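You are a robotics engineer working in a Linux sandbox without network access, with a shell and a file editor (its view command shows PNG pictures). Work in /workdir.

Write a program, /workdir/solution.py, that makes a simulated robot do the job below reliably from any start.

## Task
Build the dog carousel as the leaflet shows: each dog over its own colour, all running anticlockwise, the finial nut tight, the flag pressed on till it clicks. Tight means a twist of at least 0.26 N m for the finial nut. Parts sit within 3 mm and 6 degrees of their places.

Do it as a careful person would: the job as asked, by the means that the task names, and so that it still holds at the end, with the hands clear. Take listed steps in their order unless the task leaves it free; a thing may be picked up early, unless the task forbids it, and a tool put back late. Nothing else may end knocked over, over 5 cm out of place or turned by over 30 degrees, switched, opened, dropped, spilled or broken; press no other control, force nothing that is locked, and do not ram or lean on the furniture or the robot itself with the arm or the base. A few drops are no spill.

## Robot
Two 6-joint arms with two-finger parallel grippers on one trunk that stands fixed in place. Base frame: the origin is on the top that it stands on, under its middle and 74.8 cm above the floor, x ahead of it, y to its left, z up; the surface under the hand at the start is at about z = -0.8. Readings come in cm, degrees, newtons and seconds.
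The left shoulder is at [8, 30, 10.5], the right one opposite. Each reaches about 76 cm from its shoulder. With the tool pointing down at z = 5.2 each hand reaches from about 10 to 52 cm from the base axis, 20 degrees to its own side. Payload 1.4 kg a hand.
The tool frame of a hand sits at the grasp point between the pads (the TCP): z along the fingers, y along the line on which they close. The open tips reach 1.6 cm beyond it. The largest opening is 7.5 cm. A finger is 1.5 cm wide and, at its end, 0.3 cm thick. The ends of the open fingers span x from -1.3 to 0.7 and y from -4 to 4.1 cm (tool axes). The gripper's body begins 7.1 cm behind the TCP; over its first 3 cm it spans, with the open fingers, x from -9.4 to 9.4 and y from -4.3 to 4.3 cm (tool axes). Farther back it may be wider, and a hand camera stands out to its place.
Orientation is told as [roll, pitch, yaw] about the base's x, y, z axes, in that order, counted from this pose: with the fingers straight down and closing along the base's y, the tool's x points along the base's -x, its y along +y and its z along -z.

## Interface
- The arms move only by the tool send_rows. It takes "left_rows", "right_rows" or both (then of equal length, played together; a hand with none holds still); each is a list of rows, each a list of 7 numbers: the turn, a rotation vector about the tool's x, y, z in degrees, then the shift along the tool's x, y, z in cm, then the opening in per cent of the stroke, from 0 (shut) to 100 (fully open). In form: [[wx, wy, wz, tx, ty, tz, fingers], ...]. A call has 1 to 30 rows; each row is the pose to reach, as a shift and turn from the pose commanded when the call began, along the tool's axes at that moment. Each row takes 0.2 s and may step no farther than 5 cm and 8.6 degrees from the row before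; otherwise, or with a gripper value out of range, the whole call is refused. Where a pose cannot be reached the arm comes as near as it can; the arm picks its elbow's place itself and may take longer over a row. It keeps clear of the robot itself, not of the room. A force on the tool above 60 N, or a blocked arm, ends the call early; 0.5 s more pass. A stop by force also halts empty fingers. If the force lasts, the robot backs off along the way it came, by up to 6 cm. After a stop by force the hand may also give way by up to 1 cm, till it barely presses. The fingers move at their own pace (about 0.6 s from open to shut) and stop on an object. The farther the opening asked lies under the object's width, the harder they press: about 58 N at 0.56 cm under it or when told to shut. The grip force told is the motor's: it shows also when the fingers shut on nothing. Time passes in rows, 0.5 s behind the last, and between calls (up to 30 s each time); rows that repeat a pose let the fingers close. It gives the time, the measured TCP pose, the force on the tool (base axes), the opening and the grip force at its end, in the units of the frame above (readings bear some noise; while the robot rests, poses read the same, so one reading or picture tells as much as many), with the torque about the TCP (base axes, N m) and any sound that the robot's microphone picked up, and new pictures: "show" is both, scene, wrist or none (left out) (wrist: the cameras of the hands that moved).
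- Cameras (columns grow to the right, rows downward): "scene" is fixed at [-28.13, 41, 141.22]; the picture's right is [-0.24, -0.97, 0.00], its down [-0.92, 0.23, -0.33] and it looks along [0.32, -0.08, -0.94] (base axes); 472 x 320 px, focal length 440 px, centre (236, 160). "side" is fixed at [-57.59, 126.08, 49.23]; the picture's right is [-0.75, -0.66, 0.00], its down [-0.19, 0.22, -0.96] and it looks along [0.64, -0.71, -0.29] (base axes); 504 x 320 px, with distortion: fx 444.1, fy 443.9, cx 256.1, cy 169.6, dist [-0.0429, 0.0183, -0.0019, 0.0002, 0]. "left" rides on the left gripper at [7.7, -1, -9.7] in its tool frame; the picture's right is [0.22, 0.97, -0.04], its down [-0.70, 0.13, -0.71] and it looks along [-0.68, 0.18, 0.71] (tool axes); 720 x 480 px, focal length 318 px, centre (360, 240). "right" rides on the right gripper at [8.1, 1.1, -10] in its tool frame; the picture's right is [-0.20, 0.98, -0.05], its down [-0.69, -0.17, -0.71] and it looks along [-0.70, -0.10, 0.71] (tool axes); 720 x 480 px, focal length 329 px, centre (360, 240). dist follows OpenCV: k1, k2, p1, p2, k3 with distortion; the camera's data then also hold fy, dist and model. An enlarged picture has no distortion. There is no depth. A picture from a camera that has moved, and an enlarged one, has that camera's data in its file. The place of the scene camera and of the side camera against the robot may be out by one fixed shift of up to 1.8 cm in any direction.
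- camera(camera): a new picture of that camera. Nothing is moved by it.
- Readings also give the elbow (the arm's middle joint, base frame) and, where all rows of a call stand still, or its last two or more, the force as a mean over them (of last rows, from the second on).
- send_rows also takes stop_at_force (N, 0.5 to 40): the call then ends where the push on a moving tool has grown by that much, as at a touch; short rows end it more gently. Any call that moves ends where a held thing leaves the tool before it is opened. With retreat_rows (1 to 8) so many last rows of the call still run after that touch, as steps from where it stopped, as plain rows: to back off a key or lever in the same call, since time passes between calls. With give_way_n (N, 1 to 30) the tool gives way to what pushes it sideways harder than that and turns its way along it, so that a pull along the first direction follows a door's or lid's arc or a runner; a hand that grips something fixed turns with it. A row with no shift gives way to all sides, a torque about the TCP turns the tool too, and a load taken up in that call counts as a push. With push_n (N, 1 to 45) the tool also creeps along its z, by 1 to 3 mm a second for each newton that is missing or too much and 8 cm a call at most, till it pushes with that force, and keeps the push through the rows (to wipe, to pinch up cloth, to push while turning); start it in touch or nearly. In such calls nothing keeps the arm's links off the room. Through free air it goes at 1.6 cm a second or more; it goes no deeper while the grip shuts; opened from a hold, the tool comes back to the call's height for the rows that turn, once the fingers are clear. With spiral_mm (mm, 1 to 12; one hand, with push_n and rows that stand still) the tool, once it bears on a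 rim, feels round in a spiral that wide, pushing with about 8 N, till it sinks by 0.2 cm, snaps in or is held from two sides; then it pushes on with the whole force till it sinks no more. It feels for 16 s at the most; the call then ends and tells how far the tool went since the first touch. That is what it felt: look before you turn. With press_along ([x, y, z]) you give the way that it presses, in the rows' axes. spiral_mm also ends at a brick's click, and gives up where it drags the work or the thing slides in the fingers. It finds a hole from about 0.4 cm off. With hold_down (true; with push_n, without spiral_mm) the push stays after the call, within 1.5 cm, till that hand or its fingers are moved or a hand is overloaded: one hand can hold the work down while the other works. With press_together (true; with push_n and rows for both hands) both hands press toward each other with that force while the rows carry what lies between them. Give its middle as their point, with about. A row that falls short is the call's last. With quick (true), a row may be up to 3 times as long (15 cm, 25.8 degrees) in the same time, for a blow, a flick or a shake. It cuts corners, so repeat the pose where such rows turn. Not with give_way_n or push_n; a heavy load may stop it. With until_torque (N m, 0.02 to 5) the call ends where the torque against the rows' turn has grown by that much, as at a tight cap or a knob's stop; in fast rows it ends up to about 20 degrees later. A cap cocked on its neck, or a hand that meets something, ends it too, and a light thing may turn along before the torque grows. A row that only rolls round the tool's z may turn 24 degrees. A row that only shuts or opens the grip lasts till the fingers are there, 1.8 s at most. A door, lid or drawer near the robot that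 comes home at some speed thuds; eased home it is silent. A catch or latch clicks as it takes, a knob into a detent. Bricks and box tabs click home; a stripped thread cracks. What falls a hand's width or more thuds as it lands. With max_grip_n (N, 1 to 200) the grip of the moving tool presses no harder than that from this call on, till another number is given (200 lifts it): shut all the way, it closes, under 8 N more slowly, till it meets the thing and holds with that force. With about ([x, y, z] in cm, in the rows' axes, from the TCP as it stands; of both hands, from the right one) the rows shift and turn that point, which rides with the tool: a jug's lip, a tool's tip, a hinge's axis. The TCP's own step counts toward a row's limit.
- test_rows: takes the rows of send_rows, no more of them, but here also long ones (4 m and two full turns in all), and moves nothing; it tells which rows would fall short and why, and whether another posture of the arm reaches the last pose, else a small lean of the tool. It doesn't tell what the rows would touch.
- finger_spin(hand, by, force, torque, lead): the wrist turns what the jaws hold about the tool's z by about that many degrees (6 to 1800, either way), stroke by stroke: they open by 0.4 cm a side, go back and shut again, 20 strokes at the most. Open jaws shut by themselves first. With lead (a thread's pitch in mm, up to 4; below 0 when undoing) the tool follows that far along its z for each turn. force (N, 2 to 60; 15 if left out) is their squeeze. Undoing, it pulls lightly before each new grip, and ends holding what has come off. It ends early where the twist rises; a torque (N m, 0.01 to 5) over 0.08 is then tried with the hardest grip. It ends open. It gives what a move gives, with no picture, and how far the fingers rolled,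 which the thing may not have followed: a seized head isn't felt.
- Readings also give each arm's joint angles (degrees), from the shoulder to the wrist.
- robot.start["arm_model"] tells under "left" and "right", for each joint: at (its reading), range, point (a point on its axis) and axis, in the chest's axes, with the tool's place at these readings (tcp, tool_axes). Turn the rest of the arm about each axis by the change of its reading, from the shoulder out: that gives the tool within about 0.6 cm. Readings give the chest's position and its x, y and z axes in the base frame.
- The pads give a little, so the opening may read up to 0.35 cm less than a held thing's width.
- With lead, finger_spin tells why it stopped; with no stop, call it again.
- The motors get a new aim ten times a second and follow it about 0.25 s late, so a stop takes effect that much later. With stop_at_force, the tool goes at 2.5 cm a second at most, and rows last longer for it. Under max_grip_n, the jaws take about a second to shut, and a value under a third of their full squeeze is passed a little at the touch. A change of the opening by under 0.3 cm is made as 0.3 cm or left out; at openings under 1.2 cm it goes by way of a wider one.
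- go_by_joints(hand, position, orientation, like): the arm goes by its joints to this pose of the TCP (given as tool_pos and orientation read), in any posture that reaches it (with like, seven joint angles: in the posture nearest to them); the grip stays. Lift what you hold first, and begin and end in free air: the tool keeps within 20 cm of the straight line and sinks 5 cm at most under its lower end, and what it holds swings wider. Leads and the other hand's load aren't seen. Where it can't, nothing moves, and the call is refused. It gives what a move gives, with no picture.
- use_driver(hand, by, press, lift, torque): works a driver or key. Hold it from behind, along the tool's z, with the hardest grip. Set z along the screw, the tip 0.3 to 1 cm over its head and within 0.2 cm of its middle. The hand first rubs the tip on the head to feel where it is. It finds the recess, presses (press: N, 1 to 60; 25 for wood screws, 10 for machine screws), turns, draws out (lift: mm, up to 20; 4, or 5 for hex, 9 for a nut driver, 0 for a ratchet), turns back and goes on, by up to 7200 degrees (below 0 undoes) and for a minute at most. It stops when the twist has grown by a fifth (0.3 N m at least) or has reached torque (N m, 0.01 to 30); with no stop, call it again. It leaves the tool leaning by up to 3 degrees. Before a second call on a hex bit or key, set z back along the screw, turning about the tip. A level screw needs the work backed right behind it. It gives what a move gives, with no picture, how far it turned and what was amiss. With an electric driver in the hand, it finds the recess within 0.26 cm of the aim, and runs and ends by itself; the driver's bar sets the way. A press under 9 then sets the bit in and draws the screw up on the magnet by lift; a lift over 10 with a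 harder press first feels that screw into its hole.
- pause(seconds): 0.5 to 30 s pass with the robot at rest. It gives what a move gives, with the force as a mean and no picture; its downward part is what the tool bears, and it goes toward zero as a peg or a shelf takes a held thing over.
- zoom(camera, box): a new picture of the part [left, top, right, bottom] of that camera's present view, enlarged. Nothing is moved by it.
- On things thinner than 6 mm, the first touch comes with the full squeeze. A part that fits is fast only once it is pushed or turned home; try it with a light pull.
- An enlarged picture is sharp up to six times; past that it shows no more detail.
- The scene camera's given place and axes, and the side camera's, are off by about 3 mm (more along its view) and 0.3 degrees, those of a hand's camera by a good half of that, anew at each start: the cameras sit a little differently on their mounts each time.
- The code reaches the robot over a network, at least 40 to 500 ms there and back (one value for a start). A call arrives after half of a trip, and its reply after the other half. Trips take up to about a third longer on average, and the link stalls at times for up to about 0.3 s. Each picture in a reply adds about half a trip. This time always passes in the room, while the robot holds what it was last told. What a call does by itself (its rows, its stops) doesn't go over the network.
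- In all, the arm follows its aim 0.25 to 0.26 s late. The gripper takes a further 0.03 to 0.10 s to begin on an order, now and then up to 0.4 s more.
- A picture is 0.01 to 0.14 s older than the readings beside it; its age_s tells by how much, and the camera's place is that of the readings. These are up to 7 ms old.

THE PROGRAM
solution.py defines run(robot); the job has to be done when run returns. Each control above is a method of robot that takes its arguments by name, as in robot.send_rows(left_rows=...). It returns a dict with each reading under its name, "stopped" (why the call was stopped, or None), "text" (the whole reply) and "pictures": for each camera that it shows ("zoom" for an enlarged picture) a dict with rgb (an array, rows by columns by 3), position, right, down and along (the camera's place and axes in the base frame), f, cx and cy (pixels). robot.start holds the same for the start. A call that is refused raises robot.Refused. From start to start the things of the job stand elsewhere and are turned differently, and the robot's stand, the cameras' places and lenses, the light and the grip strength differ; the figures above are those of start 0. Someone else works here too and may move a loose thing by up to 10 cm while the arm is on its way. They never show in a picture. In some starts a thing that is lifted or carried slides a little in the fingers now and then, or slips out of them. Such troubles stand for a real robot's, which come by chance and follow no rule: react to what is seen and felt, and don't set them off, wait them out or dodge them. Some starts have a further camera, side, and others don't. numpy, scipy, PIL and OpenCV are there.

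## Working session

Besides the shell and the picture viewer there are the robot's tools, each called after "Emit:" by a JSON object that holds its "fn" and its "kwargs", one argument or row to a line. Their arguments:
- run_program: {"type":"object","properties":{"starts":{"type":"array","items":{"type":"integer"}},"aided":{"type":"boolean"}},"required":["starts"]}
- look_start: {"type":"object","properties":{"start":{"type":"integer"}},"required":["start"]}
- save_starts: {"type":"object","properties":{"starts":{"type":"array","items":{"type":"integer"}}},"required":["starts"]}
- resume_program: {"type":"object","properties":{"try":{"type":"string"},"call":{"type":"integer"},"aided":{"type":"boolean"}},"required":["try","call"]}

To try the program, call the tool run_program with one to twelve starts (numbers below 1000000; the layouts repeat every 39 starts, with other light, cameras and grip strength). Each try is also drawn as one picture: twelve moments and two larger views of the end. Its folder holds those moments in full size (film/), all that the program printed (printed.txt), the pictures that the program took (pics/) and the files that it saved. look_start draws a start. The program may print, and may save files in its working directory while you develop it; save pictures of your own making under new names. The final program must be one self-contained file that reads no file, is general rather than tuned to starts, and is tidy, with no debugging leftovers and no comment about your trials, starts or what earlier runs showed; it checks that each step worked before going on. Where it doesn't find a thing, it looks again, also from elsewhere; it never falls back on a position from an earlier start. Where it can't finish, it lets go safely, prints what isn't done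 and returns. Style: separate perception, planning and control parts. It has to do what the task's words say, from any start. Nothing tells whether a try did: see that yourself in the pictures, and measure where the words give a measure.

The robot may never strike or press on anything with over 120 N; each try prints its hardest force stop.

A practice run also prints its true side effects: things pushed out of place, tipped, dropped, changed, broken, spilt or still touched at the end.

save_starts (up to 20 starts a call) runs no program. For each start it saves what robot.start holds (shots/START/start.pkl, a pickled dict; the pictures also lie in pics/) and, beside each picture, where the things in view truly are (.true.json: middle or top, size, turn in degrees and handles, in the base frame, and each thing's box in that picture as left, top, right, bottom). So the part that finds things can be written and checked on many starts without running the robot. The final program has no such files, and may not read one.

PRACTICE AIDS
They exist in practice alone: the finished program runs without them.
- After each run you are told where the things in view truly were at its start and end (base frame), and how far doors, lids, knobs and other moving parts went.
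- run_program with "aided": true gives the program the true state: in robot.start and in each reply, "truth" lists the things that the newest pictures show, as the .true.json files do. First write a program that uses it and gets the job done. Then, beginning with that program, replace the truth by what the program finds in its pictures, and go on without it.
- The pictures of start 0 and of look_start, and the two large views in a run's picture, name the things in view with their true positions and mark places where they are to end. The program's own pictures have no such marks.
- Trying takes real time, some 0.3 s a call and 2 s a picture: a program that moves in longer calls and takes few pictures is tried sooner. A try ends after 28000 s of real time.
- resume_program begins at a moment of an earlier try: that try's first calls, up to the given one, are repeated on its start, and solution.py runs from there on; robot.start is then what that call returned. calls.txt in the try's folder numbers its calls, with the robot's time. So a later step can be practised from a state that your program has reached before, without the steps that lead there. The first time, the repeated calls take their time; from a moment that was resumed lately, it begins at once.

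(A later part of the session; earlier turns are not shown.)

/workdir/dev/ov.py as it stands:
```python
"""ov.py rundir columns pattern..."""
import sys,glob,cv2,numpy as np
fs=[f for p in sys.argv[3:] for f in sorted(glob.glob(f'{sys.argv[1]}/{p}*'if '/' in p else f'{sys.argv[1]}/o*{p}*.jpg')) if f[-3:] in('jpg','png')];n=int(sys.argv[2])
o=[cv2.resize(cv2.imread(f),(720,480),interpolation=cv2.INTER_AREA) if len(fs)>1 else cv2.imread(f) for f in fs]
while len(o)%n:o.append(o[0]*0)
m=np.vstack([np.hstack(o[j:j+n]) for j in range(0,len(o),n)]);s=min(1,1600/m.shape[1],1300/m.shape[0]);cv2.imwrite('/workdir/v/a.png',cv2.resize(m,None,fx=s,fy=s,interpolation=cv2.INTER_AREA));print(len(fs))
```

```bash
cd /workdir && for s in 21 25 28 29 30 31 32 34; do echo "--- $s"; n=$(grep -n "ADVANCE flag deck" runs/036_start$s/log.txt | head -1 | cut -d: -f1); tail -n +$n runs/036_start$s/log.txt > /tmp/t/log.txt 2>/dev/null || { mkdir -p /tmp/t; tail -n +$n runs/036_start$s/log.txt > /tmp/t/log.txt; }; dev/lg /tmp/t "plan|press|>|TROUBLE|lower" 130; done
```

```text
--- 21
1619 plan flag [35.04 50.09 20.39]y93 left w0.6 lean40 q[-30. -7. 93. 55. 102. 17.] drop0.0 c1.0 
1639 lower 7 calls, short .29 F[-2.7 -1.2 -.5]
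1640 press 8 F[1.5 1.1 8.6] T[.06 -.04 .02] err[.03 -.12 -. -.12] 
1641 press 8 F[-.8 -1. 5.5] T[.04 -.03 .] err[.1 -.11 -.02 -.15] 
1642 press 14 F[-.4 -.6 11.8] T[.1 -.1 .04] err[.16 -.34 -.1 -.35] 
1643 press 14 F[-.9 -.7 13.] T[.03 -.05 -.05] err[.08 -.29 -.1 -.36] 
1644 press 20 F[.6 -.2 17.3] T[.23 -.09 .04] err[.2 -.4 -.09 -.88] 
1645 > send_rows heard: snap
1645 press 20 F[-.7 -1.1 15.2] T[.09 -.21 -.04] err[.28 -.36 -.09 -.86] 
1646 press 0 F[-.5 -1.3 4.] T[.06 .07 .02] err[.15 .22 .08 .73] 
--- 25
1462 plan flag [29. 53.98 19.34]y67t0.7 left w0.6 lean28 q[-44. -3. 86. 68. 97. 3.] drop0.0 c0.5 
1489 lower 6 calls, short .22 F[-1.8 -.7 -1.9]
1490 press 8 F[1.3 1.8 8.3] T[-.07 . .03] err[.2 -.14 .01 -.19] 
1491 press 8 F[-.7 .5 7.8] T[-.01 -.07 -.05] err[.3 -.07 -.06 -.2] 
1492 press 14 F[-.2 .5 11.1] T[. -.1 -.04] err[.3 -.15 -.18 -.38] 
1493 press 14 F[-2.7 -2.8 7.5] T[.05 -.15 .05] err[.5 -.24 -.11 -.39] 
1494 press 20 F[-.7 .5 15.4] T[-.01 -.07 -.04] err[.36 -.16 -.23 -.56] 
1495 press 20 F[-1.3 -.6 17.] T[-.02 -.14 -.09] err[.36 -.16 -.18 -.62] 
1496 press 27 F[2.4 2. 23.2] T[-.02 -.17 -.03] err[.36 -.26 -.28 -1.08] 
1497 press 27 F[-3.4 -1.5 18.9] T[. -.31 .02] err[.36 -.29 -.23 -1.09] 
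1498 press 34 F[-.5 1.4 26.5] T[.11 -.25 .] err[.46 -.29 -.3 -1.25] 
1499 > send_rows heard: snap
1499 press 34 F[-2.7 -.4 25.8] T[.05 -.49 -.12] err[.31 -.25 -.35 -1.26] 
1500 press 0 F[2.6 2.3 7.1] T[-.06 .04 -.1] err[.29 .13 .35 1.07] 
1522 plan orange [28.44 48.72 3.96]y-6t3.4 left w0.0 lean35 q[-8. 6. 125. 62. 125. -98.] drop0.0 c0.9 PUSH [.01 .08 -.]
--- 28
1718 plan flag [34.05 40.8 19.2]y139t0.8 left w0.6 lean41 q[-32. -7. 95. 70. 56. -48.] drop0.0 c1.9 
1743 lower 9 calls, short .34 F[-3. -1.4 -3.6]
1744 press 8 F[1.1 2.4 8.4] T[-.05 -.11 -.03] err[.06 -.1 .08 -.15] 
1745 press 8 F[1.9 2. 8.8] T[.02 -.09 -.08] err[-.01 -.09 .08 -.17] 
1746 press 14 F[2.8 3. 15.2] T[.01 -.08 -.08] err[.2 -.22 -.01 -.24] 
1747 press 14 F[-1. -1.6 11.1] T[.06 -.19 .03] err[.06 -.25 .11 -.26] 
1748 press 20 F[.9 -.3 18.3] T[.08 -.36 -.02] err[.3 -.29 .19 -.52] 
1749 > send_rows heard: snap
1749 press 20 F[.9 .7 17.7] T[.1 -.29 -.02] err[.2 -.26 .1 -.59] 
1750 press 0 F[-1. 1.1 3.7] T[.01 -.03 -.02] err[-.11 .21 -.02 .47] 
--- 29
1580 plan flag [47.03 19.73 18.79]y150t0.5 left w0.6 lean28 q[14. 16. 67. 65. 89. 3.] drop0.0 c0.3 
1609 lower 11 calls, short .09 F[-4.4 . -4.]
1610 press 8 F[-1.9 .2 3.4] T[-.05 -.03 -.02] err[-.15 -.17 -.06 -.32] 
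1611 press 8 F[-2.5 -.8 3.8] T[-.02 -.08 .05] err[.06 -.17 .03 -.32] 
1612 press 14 F[1.4 -.2 12.6] T[.04 .04 .02] err[-.14 -.25 -.02 -.5] 
1613 press 14 F[.4 . 12.5] T[.01 .03 .02] err[-.03 -.25 . -.51] 
1614 press 20 F[-4.1 . 13.5] T[.09 .05 .07] err[.07 -.35 .05 -.71] 
1615 press 20 F[1.2 .5 18.5] T[.05 .04 .02] err[.17 -.35 .06 -.73] 
1616 press 27 F[1.8 -1.3 25.] T[-.03 .07 .04] err[.07 -.46 .06 -1.02] 
1617 press 27 F[-.7 -.2 21.6] T[-.01 -.01 -.07] err[.16 -.41 .02 -1.29] 
1618 press 34 F[2.9 -1.6 28.4] T[.04 -.06 .] err[.17 -.44 .05 -1.56] 
1619 > send_rows heard: snap
1619 press 34 F[1.7 -.6 27.8] T[-.01 -.1 .01] err[.27 -.42 .06 -1.64] 
1620 press 0 F[4.3 -1.7 9.4] T[.08 .13 .03] err[-.08 .27 -.14 1.36] 
1642 plan purple [45.57 24.97 3.85]y-166t2.4 left w0.0 lean35 q[-12. 43. 71. 70. 55. 20.] drop0.0 c0.9 PUSH [.02 -.07 .]
--- 30
1659 plan flag [38.41 23.02 19.74]y50t0.3 left w0.6 lean40 q[19. -11. 97. 55. 103. 19.] drop0.0 c1.0 
1685 lower 9 calls, short .21 F[-1.4 .8 .]
1686 press 8 F[.8 -1.3 9.6] T[.12 .04 .03] err[-.13 -.1 -.05 -.15] 
1687 press 8 F[1.4 -.2 9.3] T[-.01 -.01 -.01] err[-.16 -.11 -.14 -.15] 
1688 press 14 F[-.2 -2. 13.1] T[.07 -.03 .08] err[-.12 -.27 .03 -.38] 
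1689 press 14 F[-2.1 .9 10.] T[-.01 -.03 .06] err[-.01 -.33 -.05 -.35] 
1690 press 20 F[3.1 -.2 17.3] T[. .02 .02] err[-.05 -.42 -.03 -.81] 
1691 press 20 F[-1.4 -.9 15.8] T[.04 -.13 .08] err[.21 -.27 .02 -.81] 
1692 press 27 F[-.3 .3 20.7] T[.02 -.06 .03] err[-.02 -.46 -.04 -1.15] 
1693 press 27 F[-1.1 1.9 21.] T[.05 -.13 -.01] err[.02 -.49 -.08 -1.15] 
1694 > send_rows heard: snap
1694 press 34 F[-.6 .5 29.3] T[. -.09 .01] err[-.05 -.51 -.08 -1.34] 
1695 press 0 F[-5.6 .5 -2.6] T[-.02 -.1 .06] err[.51 .49 .04 1.24] 
1716 plan green [37.28 17.75 4.03]y-9t3.5 left w0.0 lean35 q[47. 27. 97. 65. 120. -39.] drop0.0 c0.5 PUSH [.02 .1 -.]
1738 plan purple [43.55 24.88 4.04]y104t3.7 left w0.0 lean35 q[-15. 38. 78. 72. 53. 43.] drop0.0 c0.9 PUSH [-.1 -.02 .]
--- 31
1783 plan flag [42.42 -2.61 18.99]y-31t0.7 right w0.6 lean40 q[41. 14. 73. 55. 107. 22.] drop0.0 c1.0 
1813 lower 9 calls, short .22 F[-3.9 -3.2 -4.1]
1814 press 8 F[2.8 1. 6.5] T[-.05 .02 .06] err[.27 -.16 .07 -.24] 
1815 press 8 F[3.7 3.7 11.4] T[-.15 . -.01] err[.17 -.05 -.06 -.25] 
1816 > send_rows heard: snap
1816 press 14 F[2.2 2.6 15.3] T[-.01 -.03 -.04] err[.42 -.22 -.07 -.51] 
1817 press 0 F[1.7 .7 2.1] T[-.07 .04 .02] err[-.18 .23 .07 .34] 
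--- 32
1507 plan flag [36.15 25.08 18.95]y119t0.4 left w0.6 lean34 q[. -7. 93. 70. 65. -42.] drop0.0 c1.1 
1535 lower 10 calls, short .24 F[-2.9 .1 -1.6]
1536 press 8 F[3.6 1.4 10.] T[-.01 .09 .03] err[.04 -.04 .1 -.1] 
1537 press 8 F[.1 . 8.2] T[. .04 .05] err[.29 -.05 .13 -.13] 
1538 press 14 F[.9 .8 12.4] T[-.05 -.12 -.03] err[.32 -.19 .11 -.25] 
1539 press 14 F[.3 .3 12.8] T[. -.09 -.04] err[.33 -.18 .16 -.26] 
1540 press 20 F[. .3 17.1] T[-.09 -.13 .07] err[.41 -.23 .24 -.39] 
1541 press 20 F[-.3 -.5 16.4] T[-.04 -.08 .04] err[.41 -.2 .2 -.53] 
1542 press 27 F[2.4 -1.3 22.7] T[-.1 -.05 .12] err[.47 -.28 .31 -.88] 
1543 press 27 F[-1.3 -.8 21.1] T[-.1 -.27 .03] err[.43 -.3 .26 -.89] 
1544 press 34 F[2.8 .1 28.2] T[-.09 -.11 -.01] err[.42 -.34 .23 -.99] 
1545 > send_rows heard: snap
1545 press 34 F[-.5 -.2 27.9] T[-.05 -.31 .03] err[.52 -.34 .28 -1.02] 
1546 press 0 F[-3.2 2. 1.7] T[-.04 -.12 -.03] err[-.36 .3 -.24 .88] 
--- 34
1539 plan flag [39.54 33.05 19.86]y161t0.8 left w0.6 lean29 q[-7. -3. 86. 67. 86. -9.] drop0.0 c0.5 
1568 lower 9 calls, short .17 F[2.5 2.2 3.4]
1569 press 8 F[.7 1. 7.2] T[. -.07 -.02] err[-.06 -.12 .03 -.14] 
1570 press 8 F[-2.3 -1. 4.8] T[.04 -.12 .02] err[.19 -.12 .08 -.15] 
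1571 press 14 F[.2 1.3 12.4] T[-.03 -.06 -.01] err[.14 -.2 . -.26] 
1572 press 14 F[-1.1 -.9 11.3] T[.02 -.04 .02] err[.13 -.2 .12 -.27] 
1573 > send_rows heard: snap
1573 press 20 F[2.2 .1 19.2] T[-.06 .09 .03] err[.18 -.32 .1 -.47] 
1574 press 0 F[.9 .7 2.4] T[.04 .04 .03] err[-.15 .28 -.02 .35] bash: /tmp/t/log.txt: No such file or directory
```

```bash
cd /workdir && for s in 33 62; do echo "--- $s"; n=$(grep -n "ADVANCE flag deck" runs/036_start$s/log.txt | head -1 | cut -d: -f1); tail -n +$n runs/036_start$s/log.txt > /tmp/t/log.txt; dev/lg /tmp/t "plan|press|>|TROUBLE|lower" 130 | head -64; done; sed -n 14,34p src/b_shapes.py; sed -n 8,15p src/e_world.py
```

```text
--- 33
1651 plan flag [34.46 21.1 18.98]y40t0.4 left w0.6 lean40 q[24. -18. 106. 55. 103. 16.] drop0.0 c1.0 
1676 lower 6 calls, short .37 F[-.7 .7 -3.8]
1677 press 8 F[-3. .5 4.6] T[-.07 -.18 .04] err[-.2 -.15 -.02 -.25] 
1678 press 8 F[-.5 .3 4.4] T[-.02 -.11 -.01] err[-.03 -.16 -.06 -.25] 
1679 press 14 F[1.6 -.4 12.5] T[.06 -.02 .] err[. -.32 .04 -.42] 
1680 press 14 F[.3 -1.5 15.] T[.16 -.03 -.01] err[.17 -.3 .04 -.42] 
1681 press 20 F[2. . 15.9] T[.1 -.07 -.02] err[-.07 -.33 -.03 -.8] 
1682 press 20 F[1.3 -1.2 16.8] T[-.12 -.29 .08] err[.2 -.3 .03 -.83] 
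1683 press 27 F[-1. -.9 21.9] T[-.15 -.37 .07] err[.13 -.46 .06 -1.11] 
1684 press 27 F[. .4 22.4] T[-.1 -.34 -.05] err[.17 -.47 -.01 -1.12] 
1685 press 34 F[2.8 -1. 29.3] T[-.08 -.36 .01] err[-.03 -.55 -.05 -1.24] 
1686 > send_rows stops so far: 1 | stopped in row 7 (left hand): the arm was blocked (hand on something outside); the commanded po
1686 press 34 F[.4 .9 1.8] T[-.06 -.09 .07] err[.87 1.15 -.48 -.02] stopped in row 7 (left hand): the arm was blocked (hand on som
1690 !! TROUBLE the flag has not clicked
1691 plan flag [34.36 21.28 18.93]y12 left w0.6 lean40 q[14. -19. 106. 54. 78. -15.] drop0.0 c1.2 
1694 !! TROUBLE the flag has moved
1694 plan flag [34.34 21.28 18.95]y-5 left w0.6 lean22 q[19. -3. 87. 74. 90. -1.] drop0.0 c1.4 
1725 lower 12 calls, short .21 F[-1.4 1. 1.3]
1726 press 8 F[-.1 1.2 8.6] T[-.01 -.04 .01] err[-.04 -.05 .03 -.08] 
1727 press 8 F[-1.5 .1 6.3] T[-.02 -.03 .01] err[. -.06 .06 -.1] 
1728 press 14 F[1.9 .1 16.5] T[. .1 -.09] err[-.1 -.13 .01 -.16] 
1729 press 14 F[-1.3 .1 12.4] T[-.04 -.05 .01] err[-.26 -.16 .07 -.18] 
1730 press 20 F[-1. 1. 18.2] T[-.12 -.16 -.05] err[-.23 -.21 .07 -.46] 
1731 press 20 F[-1.4 .1 18.8] T[-.04 -.13 -.07] err[-.13 -.19 .14 -.45] 
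1732 press 27 F[2.9 -1.6 26.2] T[.02 -.1 .03] err[-.16 -.27 .17 -.79] 
1733 press 27 F[.5 -.5 24.3] T[-.08 -.16 .] err[-.19 -.27 .16 -.8] 
1734 press 34 F[2.1 . 30.9] T[. -.11 -.02] err[-.23 -.33 .16 -.86] 
1736 press 34 F[.7 -1.8 6.2] T[.1 .07 .07] err[-.14 .02 .16 -.06] out of reach
1740 !! TROUBLE the flag has not clicked
1740 plan flag [34.3 21.21 18.95]y-5 left w0.6 lean28 q[24. -6. 91. 71. 105. 30.] drop0.0 c1.6 
1764 lower 11 calls, short .26 F[.4 -1. 2.5]
1765 press 8 F[-1.1 .9 4.6] T[-.01 -.13 .] err[-.1 -.1 -.04 -.14] 
1766 press 8 F[-2.1 . 5.3] T[. -.08 .] err[.05 -.1 -.01 -.16] 
1767 press 14 F[1.1 -.4 13.9] T[.02 -.05 .02] err[-.05 -.18 -.07 -.27] 
1768 press 14 F[.7 .1 13.] T[-.04 -.01 .02] err[-.04 -.17 -.06 -.27] 
1769 press 20 F[.7 .2 18.1] T[-.02 .01 -.03] err[-.15 -.33 -.06 -.44] 
1770 press 20 F[.4 . 18.2] T[-.06 -.14 -.01] err[-.05 -.3 -.03 -.47] 
1771 press 27 F[.1 -.4 21.2] T[-.01 -.1 .04] err[-.07 -.34 .01 -.91] 
1772 press 27 F[.9 -1.3 22.1] T[-.03 -.3 .03] err[.04 -.35 -.01 -.9] 
1773 press 34 F[2.3 -.2 28.8] T[-.03 -.22 -.05] err[-.06 -.45 -.04 -.99] 
1774 press 34 F[.3 -.1 28.1] T[-.12 -.34 .01] err[-. -.45 -.04 -1.02] 
1775 press 0 F[-.7 .5 4.] T[.02 .11 -.02] err[.25 .39 -.02 .87] 
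1779 !! TROUBLE the flag has not clicked
1779 plan flag [34.32 21.34 18.95]y1 left w0.6 lean40 q[33. -8. 95. 72. 125. 57.] drop0.0 c2.1 
1804 lower 10 calls, short .26 F[-.3 -.6 3.]
1805 press 8 F[1.6 -1.4 10.] T[.05 . -.03] err[-.13 -.08 -.06 -.12] 
1806 press 8 F[1.1 -.4 7.6] T[.01 .01 .] err[-.13 -.07 -.04 -.13] 
1807 press 14 F[. .4 12.2] T[.04 -.16 .07] err[-.21 -.17 .02 -.26] 
1808 press 14 F[-.2 -.4 13.7] T[.06 -.06 .] err[-.34 -.15 -. -.26] 
1809 press 20 F[.4 . 18.3] T[.04 -.18 .06] err[-.35 -.22 -.03 -.47] 
1810 press 20 F[-1.3 .7 16.9] T[.04 -.14 .04] err[-.13 -.18 -.01 -.61] 
1811 press 27 F[.3 -.9 23.7] T[.03 -.26 .08] err[-.27 -.34 -.02 -.88] 
1812 press 27 F[-1.5 1.6 22.2] T[.06 -.27 .06] err[-.17 -.35 -.01 -.88] 
1813 press 34 F[1.8 -1.2 31.] T[.05 -.36 .06] err[-.27 -.41 -.07 -.98] 
1814 press 34 F[-1.5 1.7 27.7] T[-.02 -.44 .04] err[-.38 -.4 -.08 -.99] 
1815 press 0 F[-2.4 -1.1 4.8] T[.05 .07 .04] err[.52 .42 .17 .92] 
1819 !! TROUBLE the flag has not clicked
1819 plan flag [34.32 21.46 18.96]y20 left w0.6 lean34 q[28. -8. 94. 69. 115. 43.] drop0.0 c3.2 
1840 lower 9 calls, short .26 F[-2.6 . -.8]
1841 press 8 F[.4 -1.5 8.2] T[.06 .01 .03] err[-.11 -.07 -.08 -.09] 
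1842 press 8 F[-1.4 1.6 6.8] T[.01 . -.05] err[-.25 -.09 -.11 -.09] 
1843 press 14 F[-2.1 .3 9.5] T[-.01 -.18 .11] err[-.34 -.24 -.06 -.24] 
1844 press 14 F[-.8 1. 13.] T[-.05 -.02 -.05] err[-.45 -.24 -.19 -.22] 
1845 press 20 F[.8 .3 19.5] T[. -.1 .04] err[-.43 -.34 -.1 -.44] 
--- 62
1466 plan flag [31.21 23.58 18.5]y70t1.6 left w0.6 lean35 q[27. -18. 102. 70. 116. 49.] drop0.0 c1.3 
1488 lower 5 calls, short .02 F[.1 -.8 1.6]
1489 press 8 F[-4.5 -1. 4.6] T[.04 -.29 .07] err[-.78 -.55 -.22 -.57] 
1490 press 8 F[.9 1.1 5.6] T[-.05 -.07 -.05] err[-1.08 -.89 -.39 -.78] 
1491 press 14 F[.9 .2 9.6] T[.15 -.1 .02] err[-1.09 -1.12 -.38 -.99] 
1492 press 14 F[.2 -1.6 1.] T[.04 .13 .] err[-1.32 -3.41 .53 -3.2] 
1493 press 20 F[.2 -.6 -.7] T[-.05 -.16 .01] err[-1.59 -3.99 .38 -3.88] 
1494 press 0 F[-.5 -.4 -1.7] T[-.07 .05 .01] err[-.15 -.26 -.18 -.58] 
1498 !! TROUBLE the flag has not clicked
1498 plan flag [31.05 23.6 19.04]y59t1.3 left w0.6 lean41 q[28. -26. 108. 62. 115. 38.] drop0.0 c2.4 
1517 lower 4 calls, short .04 F[1.5 -2.4 2.3]
1518 press 8 F[.9 -.8 7.] T[. -.14 .04] err[-.18 -.27 -.1 -.29] 
1519 press 8 F[. -1.2 5.7] T[.08 -.01 .05] err[-.21 -.25 -.03 -.32] 
1520 press 14 F[-.4 -2.5 12.1] T[.12 -.06 .01] err[-.4 -.43 -.03 -.68] 
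1521 press 14 F[1.2 -1. 2.8] T[.11 .08 -.04] err[-1.4 -4.34 1.26 -4.24] 
1522 press 20 F[1.6 .8 .9] T[-.01 -.08 -.06] err[-1.37 -5.87 1.62 -5.32] 
1523 press 0 F[1.6 1.3 -1.4] T[-.04 .09 .03] err[.01 -.49 .1 -.47] 
1527 !! TROUBLE the flag has not clicked
1527 plan flag [31.04 23.68 19.02]y45t0.8 left w0.6 lean41 q[22. -29. 111. 57. 104. 20.] drop0.0 c2.8 
1530 !! TROUBLE the flag has moved
1530 plan flag [31.1 23.63 19.]y26t1.3 left w0.6 lean39 q[15. -29. 110. 57. 89. -1.] drop0.0 c2.1 
1546 lower 2 calls, short -.00 F[2. .8 2.1]
1547 press 8 F[. 1.1 6.5] T[-.08 -.17 -.03] err[-.12 -.89 .18 -.78] 
1548 press 8 F[-1.6 -.2 -1.] T[.05 .04 .05] err[.21 -2.58 .78 -2.83] 
1549 press 14 F[-2.5 1.4 -.6] T[-.08 -.12 -.04] err[.11 -4.02 1.04 -3.94] 
1550 press 0 F[.9 .2 -.6] T[. .14 -.02] err[.08 -.42 .2 -.57] 
1554 !! TROUBLE the flag has not clicked
1554 plan flag [31.05 23.69 19.01]y16t0.5 left w0.6 lean40 q[8. -29. 111. 58. 76. -13.] drop0.0 c2.5 
1575 lower 4 calls, short .03 F[1.6 .4 3.1]
1576 press 8 F[-1.4 .7 -2.8] T[-.07 -.15 .02] err[.27 -1.98 .5 -2.18] 
1577 press 0 F[-.6 1.5 -2.7] T[. .06 -.1] err[.02 -.14 .05 -.47] 
1581 !! TROUBLE the flag has not clicked
1582 plan flag [31.01 23.7 19.02]y4 left w0.6 lean22 q[16. -13. 94. 74. 92. 7.] drop0.0 c2.4 
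1589 !! TROUBLE the flag has moved
1590 plan flag [31.07 23.7 19.02]y-16t0.5 left w0.6 lean40 q[-2. -18. 102. 73. 55. -53.] drop0.0 c2.1 
1614 lower 10 calls, short .04 F[1.2 1.5 .7]
1615 press 8 F[1.9 2.2 6.7] T[-.11 .03 -.11] err[.38 -.08 .17 -.21] 
1616 press 8 F[1.1 -1.7 6.2] T[-.06 -.04 -.03] err[.24 -.11 .22 -.24] 
1617 press 14 F[-.4 1.1 11.1] T[-.1 -.05 -.04] err[.27 -.22 .27 -.36] 
1618 press 14 F[1.4 1.2 12.6] T[-.09 .05 -.05] err[.59 -.23 .32 -.37] 
1619 press 20 F[-.1 -.9 15.6] T[-.07 .08 .04] err[.67 -.27 .45 -.65] 
1620 press 20 F[3.8 1.7 3.8] T[-.07 .11 -.06] err[2.05 -3.99 2.18 -4.17] 
1621 press 27 F[-3.6 -1.3 -3.7] T[-.09 -.14 .01] err[2.24 -5.01 2.78 -5.19] 
1622 > send_rows heard: snap
1622 press 0 F[.4 .7 -3.] T[.06 -.07 -.02] err[-.09 .11 .2 -.33] 
}
PAINT = {name: index for index, name in enumerate(PAINTS)}
NOTHING = -1

DECK_RADIUS, DECK_TOP, RING, SPOT, SOCKET = 7.5, 2.17, 5.7, 1.2, 0.36
MAST_RADIUS, STUD_RADIUS, STUD_BOTTOM, MAST_TOP, BORE = 0.4, 0.29, 18.2, 19.3, 0.43
FOOT_RADIUS, FOOT_HEIGHT = 2.49, 0.95
COLUMN_RADIUS, COLUMN_HEIGHT = 1.7, 9.57
POLE_RADIUS, POLE_LENGTH, POLE_SEAT, BEAD_RADIUS, BEAD_BOTTOM, BEAD_TOP = 0.35, 11.8, 0.5, 0.59, 3.0, 3.95
RACK_PITCH, RACK_HALF, RACK_TOP = 3.8, (5.2, 3.3), 2.0
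CEILING_RADIUS, CEILING_SEAT, CEILING_TOP, KNOB_RADIUS, KNOB_TOP = 7.5, 1.0, 1.5, 1.48, 3.19
ROOF_RADIUS, HUB_RADIUS, HUB_BOTTOM, HUB_TOP = 6.97, 1.29, 3.4, 4.92
NUT_RADIUS, NUT_SIDE, NUT_SHOULDER, PEG_RADIUS, NUT_TOP = 1.38, 1.37, 1.68, 0.29, 2.6
CAP_RADIUS, CAP_HEIGHT, STAFF_RADIUS, FLAG_TOP = 0.79, 1.3, 0.13, 4.2
PENNANT = [(0.12, 2.8), (2.4, 3.45), (0.12, 4.1)]
DOG_HALF, DOG_BELLY, DOG_BACK, DOG_HOLE = 0.6, 0.85, 2.03, 0.37
DOG_OUTLINE = [(-1.77, 0), (-1.1, 0), (-1.1, 0.15), (-1.2, 0.33), (-1.14, 0.78), (-1.05, 0.85), (0.89, 0.85),
               (1.02, 0), (1.67, 0), (1.67, 0.15), (1.49, 0.32), (1.4, 1.0), (1.55, 1.2), (1.6, 1.45), (1.55, 1.72),
               (1.75, 2.08), (1.94, 2.16), (2.37, 2.07), (2.55, 2.15), (2.61, 2.33), (2.52, 2.53), (2.17, 2.65),
               (1.92, 2.92), (1.62, 3.0), (1.32, 2.9), (1.09, 2.62), (0.79, 2.04), (-1.23, 2.02), (-1.58, 1.9),
               (-1.83, 2.1), (-2.03, 2.62), (-2.15, 2.67), (-2.27, 2.55), (-2.06, 1.95), (-1.76, 1.6),
CEILING_LEVEL = DECK_TOP + FOOT_HEIGHT + COLUMN_HEIGHT - CEILING_SEAT
NUT_LEVEL = CEILING_LEVEL + CEILING_TOP + HUB_TOP
LEVELS = {  # height over the deck's underside when seated, and when just meeting its pin or hole
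    "foot": (DECK_TOP, MAST_TOP), "column": (DECK_TOP + FOOT_HEIGHT, MAST_TOP), "pole": (POLE_FOOT, DECK_TOP),
    "ceiling": (CEILING_LEVEL, MAST_TOP), "roof": (CEILING_LEVEL + CEILING_TOP, MAST_TOP),
    "nut": (NUT_LEVEL, MAST_TOP), "flag": (NUT_LEVEL + NUT_SHOULDER, NUT_LEVEL + NUT_TOP),
    **dict.fromkeys(DOGS, (POLE_FOOT + BEAD_TOP - DOG_BELLY, POLE_FOOT + POLE_LENGTH - DOG_BELLY)),
}
```

```bash
cd /workdir && ls -d runs/* | tr '\n' ' '; echo; for d in runs/0{1,2,3}*; do if [ -f $d/log.txt ] && grep -q "heard: snap" $d/log.txt; then echo "$d: $(grep -A1 'heard: snap' $d/log.txt | tail -1 | sed -E 's/^\[([0-9]+) [0-9]+s c[0-9]+\]/\1/; s/  +/ /g; s/\[ /[/g; s/ \]/]/g; s/([ \[-])0\./\1./g' | cut -c1-90) nclick=$(grep -c 'has not clicked' $d/log.txt)"; fi; done
```

```text
runs/003_start2 runs/005_start2 runs/006_start2 runs/006_start31 runs/007_start2 runs/008_start2 runs/009_start2 runs/010_start2 runs/012_start0 runs/012_start1 runs/012_start11 runs/012_start119 runs/012_start25 runs/012_start3 runs/012_start4 runs/012_start44 runs/012_start55 runs/012_start6 runs/012_start70 runs/012_start9 runs/013_start1 runs/013_start11 runs/013_start3 runs/013_start31 runs/013_start6 runs/013_start9 runs/014_start2 runs/015_start2 runs/017_start9 runs/018_start9 runs/019_start9 runs/020_start9 runs/021_start9 runs/023_start9 runs/024_start9 runs/027_start9 runs/028_start9 runs/029_start9 runs/030_start0 runs/030_start1 runs/030_start2 runs/030_start3 runs/030_start4 runs/030_start5 runs/031_start0 runs/031_start10 runs/031_start11 runs/031_start12 runs/031_start13 runs/031_start14 runs/031_start2 runs/031_start3 runs/031_start4 runs/031_start6 runs/031_start7 runs/031_start8 runs/032_start0 runs/032_start12 runs/032_start13 runs/032_start15 runs/032_start16 runs/032_start17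 runs/032_start18 runs/032_start19 runs/032_start2 runs/032_start20 runs/032_start21 runs/032_start7 runs/033_start13 runs/033_start16 runs/033_start17 runs/033_start20 runs/033_start21 runs/033_start22 runs/033_start24 runs/033_start25 runs/033_start26 runs/033_start27 runs/033_start28 runs/033_start62 runs/034_start62 runs/035_start62 runs/036_start21 runs/036_start25 runs/036_start28 runs/036_start29 runs/036_start30 runs/036_start31 runs/036_start32 runs/036_start33 runs/036_start34 runs/036_start62 
runs/027_start9: 1140 press 16 F[1. -1.1 14.5] T[.11 -.1 .04] err[-.07 -.19 -.04 -.34]  nclick=3
runs/029_start9: 1111 press 15 F[.3 -1. 12.] T[.13 -.01 .03] err[-.25 -.22 . -.55]  nclick=0
runs/030_start1: 1646 press 39 F[-.6 2.2 33.7] T[.27 -1.02 .05] err[-.96 .08 -.62 -1.14]  nclick=0
runs/030_start5: 1462 press 9 F[-3. .9 3.7] T[.01 .01 .06] err[.01 -.07 .07 -.29]  nclick=0
runs/031_start10: 1606 press 36 F[2.4 -3.2 33.9] T[-.12 -.06 -.01] err[-. -.33 .29 -1.17]  nclick=0
runs/031_start11: 1532 press 6 F[2.7 6.2 8.5] T[-.04 .11 .04] err[.07 -.1 -.09 -.21]  nclick=0
runs/031_start14: 1627 press 30 F[. .3 25.1] T[-.25 -.05 -.03] err[-.21 -.42 .21 -1.31]  nclick=0
runs/031_start3: 1517 press 39 F[-1.9 -1.5 5.9] T[.1 -.17 .12] err[.29 .59 .19 .02] stopped in row 2 (left  nclick=0
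runs/031_start4: 1481 press 24 F[-1.9 -.8 18.7] T[.12 -.31 -.03] err[.1 -.24 -.2 -1.24]  nclick=0
runs/031_start6: 1575 press 15 F[-.4 .7 14.4] T[-.06 . -.01] err[.09 -.28 -.12 -.6]  nclick=0
runs/031_start8: 1567 press 42 F[-1.4 .6 4.] T[-.07 -.1 .06] err[.74 .42 .06 .01] stopped in row 2 (left ha nclick=0
runs/032_start0: 1822 lower 16 calls, short .11 F[.2 -.2 1.4] nclick=0
runs/032_start12: 1594 press 8 F[.3 .4 7.1] T[.09 .06 -.03] err[-.34 -.28 .09 -.39]  nclick=0
runs/033_start13: 1748 press 14 F[.5 .5 14.7] T[.07 -.12 -.02] err[-.01 -.13 -.18 -.44]  nclick=0
runs/033_start16: 1698 press 20 F[.6 -.5 19.8] T[-.17 -.33 .05] err[.38 -.3 .2 -.74]  nclick=0
runs/033_start17: 1474 press 0 F[1.5 -.2 6.9] T[.08 .06 .04] err[.26 .43 -.14 .99]  nclick=0
runs/033_start20: 1625 press 27 F[-1. .4 21.9] T[-.14 -.46 -.03] err[.11 -.37 .04 -1.16]  nclick=0
runs/033_start22: 1696 press 14 F[.3 1.5 13.5] T[-.01 .03 -.06] err[.1 -.26 -.08 -.73]  nclick=0
runs/033_start24: 1515 press 8 F[2.4 -1.3 8.2] T[.14 .01 -.01] err[-.19 -.2 .04 -.25]  nclick=0
runs/033_start26: 1641 press 34 F[1. 1.2 31.1] T[.03 -.23 -.08] err[.38 -.67 -.28 -1.56]  nclick=0
runs/033_start27: 1798 lower 8 calls, short .24 F[2.9 -2. 6.9] nclick=7
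runs/036_start21: 1645 press 20 F[-.7 -1.1 15.2] T[.09 -.21 -.04] err[.28 -.36 -.09 -.86]  nclick=0
runs/036_start25: 1499 press 34 F[-2.7 -.4 25.8] T[.05 -.49 -.12] err[.31 -.25 -.35 -1.26]  nclick=0
runs/036_start28: 1749 press 20 F[.9 .7 17.7] T[.1 -.29 -.02] err[.2 -.26 .1 -.59]  nclick=0
runs/036_start29: 1619 press 34 F[1.7 -.6 27.8] T[-.01 -.1 .01] err[.27 -.42 .06 -1.64]  nclick=0
runs/036_start30: 1694 press 34 F[-.6 .5 29.3] T[. -.09 .01] err[-.05 -.51 -.08 -1.34]  nclick=0
runs/036_start31: 1816 press 14 F[2.2 2.6 15.3] T[-.01 -.03 -.04] err[.42 -.22 -.07 -.51]  nclick=0
runs/036_start32: 1545 press 34 F[-.5 -.2 27.9] T[-.05 -.31 .03] err[.52 -.34 .28 -1.02]  nclick=0
runs/036_start34: 1573 press 20 F[2.2 .1 19.2] T[-.06 .09 .03] err[.18 -.32 .1 -.47]  nclick=0
runs/036_start62: 1622 press 0 F[.4 .7 -3.] T[.06 -.07 -.02] err[-.09 .11 .2 -.33]  nclick=4
```

```bash
cd /workdir && export OMP_NUM_THREADS=1; dev/lg runs/036_start62 "." 150 | awk '$1>=1455 && $1<=1520' | head -40; python dev/ov.py runs/036_start62 2 o1478 o1479 o1477 o1476 o1475 o1474; ls runs/036_start62 | grep -E "^o14[6-9]"
```

```text
1462 lower 11 calls, short .23 F[1.6 -2.4 -1.1]
1466 register deck .71 n350 g1 p1 d[. . . . . .] hand[-.09 -.62 -.09]
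1466 _refit deck .69 n483 g1 p2 d[. . .01 .14 .07 .] hand[-.28 -.14 .51]
1466 inspect flag .59 n155 g1 p2 d[-1.55 .39 1.98 -.04 .08 -.62] seat[-56.34 -.37]
1466 == ADVANCE flag deck
1466 plan flag [31.21 23.58 18.5]y70t1.6 left w0.6 lean35 q[27. -18. 102. 70. 116. 49.] drop0.0 c1.3 
1470 watcher (array([34., 37., 46., 60., 64., -47.]), array([13.31, -33.27, 1.77]))
1472 register deck .72 n1276 g1 p1 d[. . . . . .] hand[.22 -.24 .21]
1472 _refit deck .73 n1358 g1 p2 d[. . .12 -.14 -.02 .] hand[.13 -. -.38]
1472 inspect flag .82 n154 g1 p2 d[.95 -.58 .51 . . .5] seat[-55.84 .13]
1477 register deck .75 n1285 g1 p1 d[. . . . . .] hand[.08 -.24 .21]
1477 _refit deck .77 n1508 g1 p2 d[. . . -.04 .04 .] hand[.05 -.05 .15]
1477 inspect flag .85 n170 g1 p2 d[.17 -.23 .34 .01 .02 .02] seat[-55.5 .15]
1488 lower 5 calls, short .02 F[.1 -.8 1.6]
1489 press 8 F[-4.5 -1. 4.6] T[.04 -.29 .07] err[-.78 -.55 -.22 -.57] 
1490 press 8 F[.9 1.1 5.6] T[-.05 -.07 -.05] err[-1.08 -.89 -.39 -.78] 
1491 press 14 F[.9 .2 9.6] T[.15 -.1 .02] err[-1.09 -1.12 -.38 -.99] 
1492 press 14 F[.2 -1.6 1.] T[.04 .13 .] err[-1.32 -3.41 .53 -3.2] 
1493 press 20 F[.2 -.6 -.7] T[-.05 -.16 .01] err[-1.59 -3.99 .38 -3.88] 
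1494 press 0 F[-.5 -.4 -1.7] T[-.07 .05 .01] err[-.15 -.26 -.18 -.58] 
1498 register deck .75 n1292 g1 p1 d[. . . . . .] hand[.05 -.22 .23]
1498 _refit deck .77 n1534 g1 p2 d[. . .01 -.01 -.02 .] hand[.01 .05 .17]
1498 inspect flag .71 n96 g1 p2 d[-.8 .68 -11.69 .01 .01 .02] seat[-67.18 .17]
1498 !! TROUBLE the flag has not clicked
1498 == ADVANCE flag deck
1498 plan flag [31.05 23.6 19.04]y59t1.3 left w0.6 lean41 q[28. -26. 108. 62. 115. 38.] drop0.0 c2.4 
1499 watcher (array([34., 37., 46., 60., 64., -47.]), array([13.46, -33.29, 1.23]))
1501 register deck .76 n1298 g1 p1 d[. . . . . .] hand[.04 -.25 .23]
1501 _refit deck .75 n1342 g1 p2 d[. . . -.06 -.05 .] hand[.06 .05 .03]
1501 inspect flag .81 n127 g1 p2 d[1.88 -.68 -9.4 .02 .01 -.03] seat[-76.58 .14]
1505 register deck .75 n1297 g1 p1 d[. . . . . .] hand[-.02 -.29 .22]
1505 _refit deck .77 n1481 g1 p2 d[. . .04 -.01 .08 .] hand[.01 -.1 .18]
1505 inspect flag .83 n172 g1 p2 d[-.97 .22 1.01 .01 -.01 .02] seat[-75.57 .15]
1517 lower 4 calls, short .04 F[1.5 -2.4 2.3]
1518 press 8 F[.9 -.8 7.] T[. -.14 .04] err[-.18 -.27 -.1 -.29] 
1519 press 8 F[. -1.2 5.7] T[.08 -.01 .05] err[-.21 -.25 -.03 -.32] 
1520 press 14 F[-.4 -2.5 12.1] T[.12 -.06 .01] err[-.4 -.43 -.03 -.68] 
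o1466_ins_flag_0.jpg
o1466_ins_flag_1.jpg
o1466_ref_deck_0.jpg
o1466_ref_deck_1.jpg
o1466_reg_deck_0.jpg
o1472_ins_flag_0.jpg
o1472_ins_flag_1.jpg
o1472_ref_deck_0.jpg
o1472_ref_deck_1.jpg
o1472_reg_deck_0.jpg
o1477_ins_flag_0.jpg
o1477_ins_flag_1.jpg
o1477_ref_deck_0.jpg
o1477_ref_deck_1.jpg
o1477_reg_deck_0.jpg
o1498_ins_flag_0.jpg
o1498_ins_flag_1.jpg
o1498_ref_deck_0.jpg
o1498_ref_deck_1.jpg
o1498_reg_deck_0.jpgTraceback (most recent call last):
  File "/workdir/dev/ov.py", line 6, in <module>
    m=np.vstack([np.hstack(o[j:j+n]) for j in range(0,len(o),n)]);s=min(1,1600/m.shape[1],1300/m.shape[0]);cv2.imwrite('/workdir/v/a.png',cv2.resize(m,None,fx=s,fy=s,interpolation=cv2.INTER_AREA));print(len(fs))
    return _nx.concatenate(arrs, 0, dtype=dtype, casting=casting)
           ~~~~~~~~~~~~~~~^^^^^^^^^^^^^^^^^^^^^^^^^^^^^^^^^^^^^^^
ValueError: need at least one array to concatenate
```

```bash
cd /workdir && export OMP_NUM_THREADS=1; python dev/ov.py runs/036_start62 2 o1477_ins o1505_ins; dev/mvs runs/036_start62 1474 1494
```

```text
1474 l 3 at [29.46 22.77 23.61] trail [.19 .09 .18] e[-.02 -.16 -.06] F [.8 -4.3 3.6] w 2.38
1475 l 1 at [29.51 22.93 23.59] trail [.18 .03 .33] e[.02 -. -.08] F [.8 -2.7 2.1] w 2.38
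1478 l 2 at [30.23 23.26 22.46] trail [.1 -.01 .08] e[.08 -.01 .12] F [2.1 -3.5 3.2] w 2.38
1479 l 1 at [30.15 23.33 22.28] trail [.11 -.08 .16] e[-. .06 -.06] F [1.3 -3. 3.1] w 2.38
1480 l 1 at [30.51 23.4 21.94] trail [.24 -.11 -.05] e[.03 -.01 -.09] F [-.1 -3.9 2.7] w 2.38
1481 l 1 at [30.51 23.39 21.96] trail [.19 -. .28] e[.03 -.03 -.07] F [-4.1 2.6 -6.2] w 2.38
1482 l 1 at [30.53 23.41 22.03] trail [.1 .06 .33] e[.05 -.01 .] F [-.4 .6 -1.] w 2.38
1483 l 2 at [30.55 23.44 22.03] trail [.08 .02 .33] err F [-1.9 . -3.3] w .55
1484 l 1 at [30.51 23.41 22.] trail [.09 .04 .2] e[.03 -.01 .09] F [2.1 -1.5 3.6] w .55
1485 l 1 at [30.48 23.46 21.86] trail [.07 -.05 .24] e[. .04 -.02] F [2.1 -2.3 3.] w .55
1486 l 1 at [30.46 23.44 21.75] trail [.11 -.17 .16] e[-.02 .02 .01] F [1.3 -2.4 2.3] w .55
1487 l 1 at [30.44 23.48 21.67] trail [.16 -.21 .15] e[-.04 .06 .05] F [.8 -2.7 2.5] w .55
1488 l 1 at [30.49 23.38 21.59] trail [.14 -.15 .15] e[.01 -.04 .02] F [.1 -.8 1.6] w .55
1489 l 4 at [29.94 23.15 21.03] trail [-.94 .28 -1.24] err F [-4.5 -1. 4.6] w .55
1490 l 20 at [29.59 22.99 20.82] trail [-.6 .46 -1.01] err F [.9 1.1 5.6] w .55
1491 l 4 at [29.37 23. 20.61] trail [-1.71 .6 -2.14] err F [.9 .2 9.6] w .58
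1492 l 20 at [27.08 23.91 18.39] trail [.55 -.29 .26] err F [.2 -1.6 1.] w .55
1493 l 4 at [26.5 23.75 17.72] trail [-.29 .06 -.2] err F [.2 -.6 -.7] w .55
1494 l 5 at [26.24 23.57 17.14] trail [.44 .08 .75] err F [-.5 -.4 -1.7] w .55Traceback (most recent call last):
  File "/workdir/dev/ov.py", line 6, in <module>
    m=np.vstack([np.hstack(o[j:j+n]) for j in range(0,len(o),n)]);s=min(1,1600/m.shape[1],1300/m.shape[0]);cv2.imwrite('/workdir/v/a.png',cv2.resize(m,None,fx=s,fy=s,interpolation=cv2.INTER_AREA));print(len(fs))
    return _nx.concatenate(arrs, 0, dtype=dtype, casting=casting)
           ~~~~~~~~~~~~~~~^^^^^^^^^^^^^^^^^^^^^^^^^^^^^^^^^^^^^^^
ValueError: need at least one array to concatenate
```

View /workdir/v/a.png

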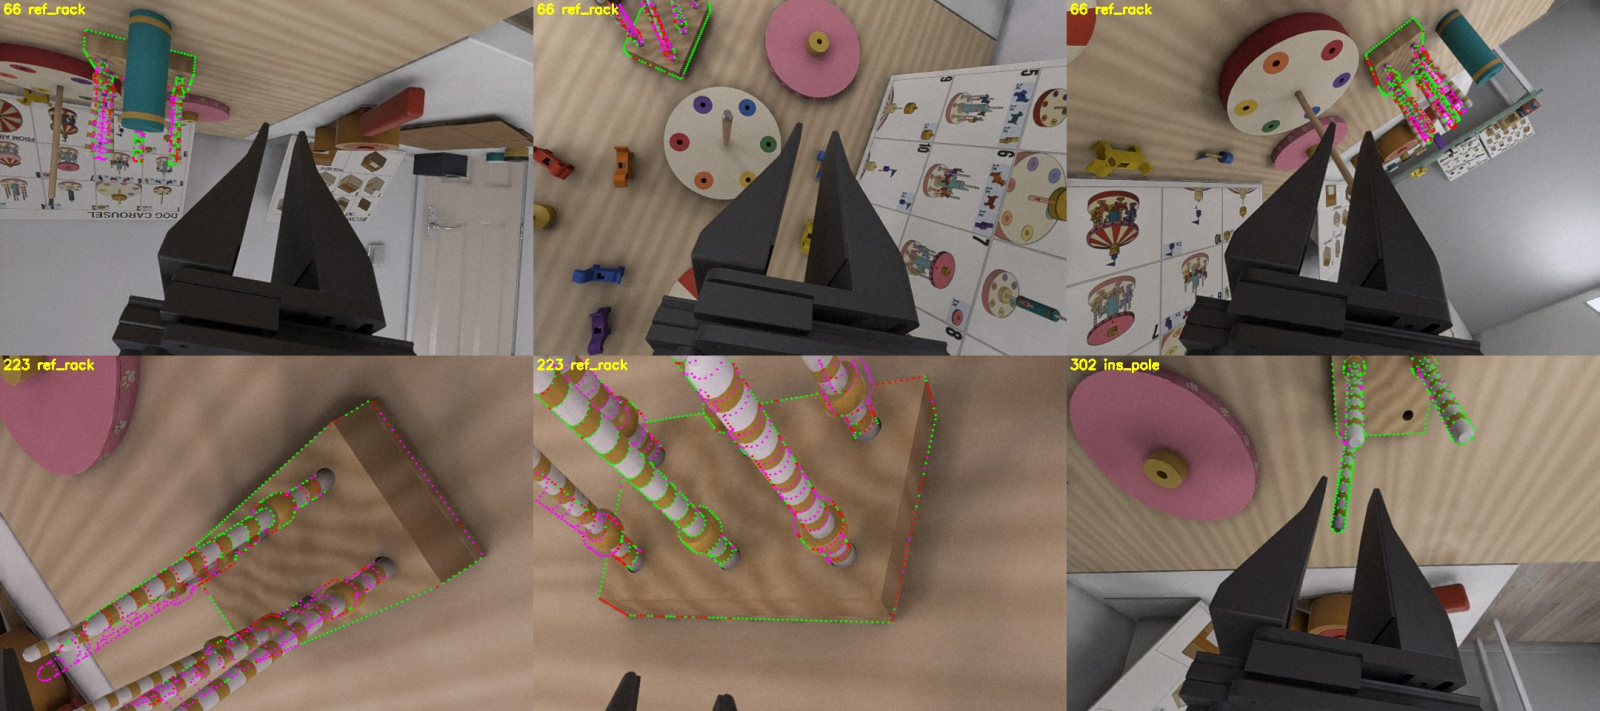

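```bash
cd /workdir && export OMP_NUM_THREADS=1; cat dev/ov.py; python dev/ov.py runs/036_start62 2 1477_ins 1505_ins; dev/lg runs/027_start9 "plan|press|>|TROUBLE|lower|shut" 120 | tail -32
```

```text
"""ov.py rundir columns pattern..."""
import sys,glob,cv2,numpy as np
fs=[f for p in sys.argv[3:] for f in sorted(glob.glob(f'{sys.argv[1]}/{p}*'if '/' in p else f'{sys.argv[1]}/o*{p}*.jpg')) if f[-3:] in('jpg','png')];n=int(sys.argv[2])
o=[cv2.resize(cv2.imread(f),(720,480),interpolation=cv2.INTER_AREA) if len(fs)>1 else cv2.imread(f) for f in fs]
while len(o)%n:o.append(o[0]*0)
m=np.vstack([np.hstack(o[j:j+n]) for j in range(0,len(o),n)]);s=min(1,1600/m.shape[1],1300/m.shape[0]);cv2.imwrite('/workdir/v/a.png',cv2.resize(m,None,fx=s,fy=s,interpolation=cv2.INTER_AREA));print(len(fs))
4
1184 press 32 F[3.2 1.8 27.] T[.29 -.23 .04] err[-.37 -.37 -.09 -.9] 
1185 press 34 F[-.3 2.7 27.6] T[.29 -.23 .02] err[-.32 -.37 -.07 -.93] 
1186 press 36 F[2.4 .1 31.3] T[.3 -.31 .07] err[-.27 -.39 -.04 -.94] 
1187 press 38 F[3.3 .3 33.7] T[.28 -.37 .04] err[-.32 -.39 -.04 -.96] 
1188 press 40 F[2.1 .5 33.5] T[.34 -.31 .06] err[-.42 -.4 -.06 -.99] 
1189 press 0 F[-1. 1.7 -.5] T[-.01 -.05 -.03] err[.12 .37 .02 .94] 
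1191 !! TROUBLE the flag has not clicked
1193 plan flag [33.45 28.56 19.3]y62t0.6 left w1.5 lean40 q[6. -24. 112. 54. 103. 23.] drop0.0 c2.2 
1207 shut 1.4 57.1
1208 press 2 F[-1.7 .4 .1] T[.08 -.05 -.01] err[-.1 -.06 -.03 -.03] 
1209 press 4 F[.2 -.2 2.6] T[.07 .04 .01] err[-.1 -.07 -.04 -.05] 
1210 press 6 F[.9 . 6.] T[-.02 -.16 -.01] err[-.17 -.08 -.07 -.07] 
1211 press 8 F[-.1 -.9 5.7] T[.06 -.02 .02] err[-.17 -.1 -.03 -.1] 
1212 press 10 F[1.4 -.8 9.8] T[.05 -.03 .06] err[-.21 -.12 -.01 -.16] 
1213 press 12 F[-.5 -1.5 10.7] T[.09 -.06 .04] err[-.19 -.22 -.01 -.22] 
1214 press 14 F[. .1 12.6] T[.11 -.02 .04] err[-.16 -.27 . -.3] 
1215 press 16 F[2.1 .3 15.2] T[.08 . -.06] err[-.4 -.24 -.12 -.42] 
1216 press 18 F[3. -1.6 16.1] T[.19 -.04 .08] err[-.14 -.28 .03 -.52] 
1217 press 20 F[.9 -2.2 15.9] T[.18 -.25 .16] err[-.2 -.28 .03 -.58] 
1218 press 22 F[-1.2 .4 17.2] T[.21 -.21 .08] err[-.21 -.32 .05 -.73] 
1219 press 24 F[-.2 .7 18.2] T[.18 -.31 .04] err[-.19 -.39 .07 -.84] 
1220 press 26 F[-.9 .6 19.3] T[.23 -.24 .04] err[-.17 -.41 .05 -.86] 
1221 press 28 F[.9 -.2 20.1] T[.31 -.12 .02] err[-.17 -.44 .07 -.88] 
1222 press 30 F[2.1 .5 25.] T[.19 -.35 .05] err[-.11 -.43 .11 -.9] 
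1223 press 32 F[2. . 26.9] T[.13 -.41 .02] err[-.11 -.45 .08 -.93] 
1224 press 34 F[-.4 2.1 27.4] T[.18 -.45 -.08] err[-.15 -.49 .03 -.99] 
1225 press 36 F[-.5 -1.1 28.9] T[.29 -.38 .08] err[-.09 -.5 .18 -1.01] 
1226 press 38 F[3. .4 33.7] T[.24 -.37 .02] err[-.19 -.55 .08 -1.01] 
1227 press 40 F[3.2 .5 31.8] T[.34 -.41 .04] err[-.23 -.57 .1 -1.03] 
1228 press 0 F[-2.6 -1. 1.4] T[.06 -.07 .09] err[.05 .52 -.05 .98] 
1230 !! TROUBLE the flag has not clicked
1232 !! TROUBLE the flag could not be mounted
```

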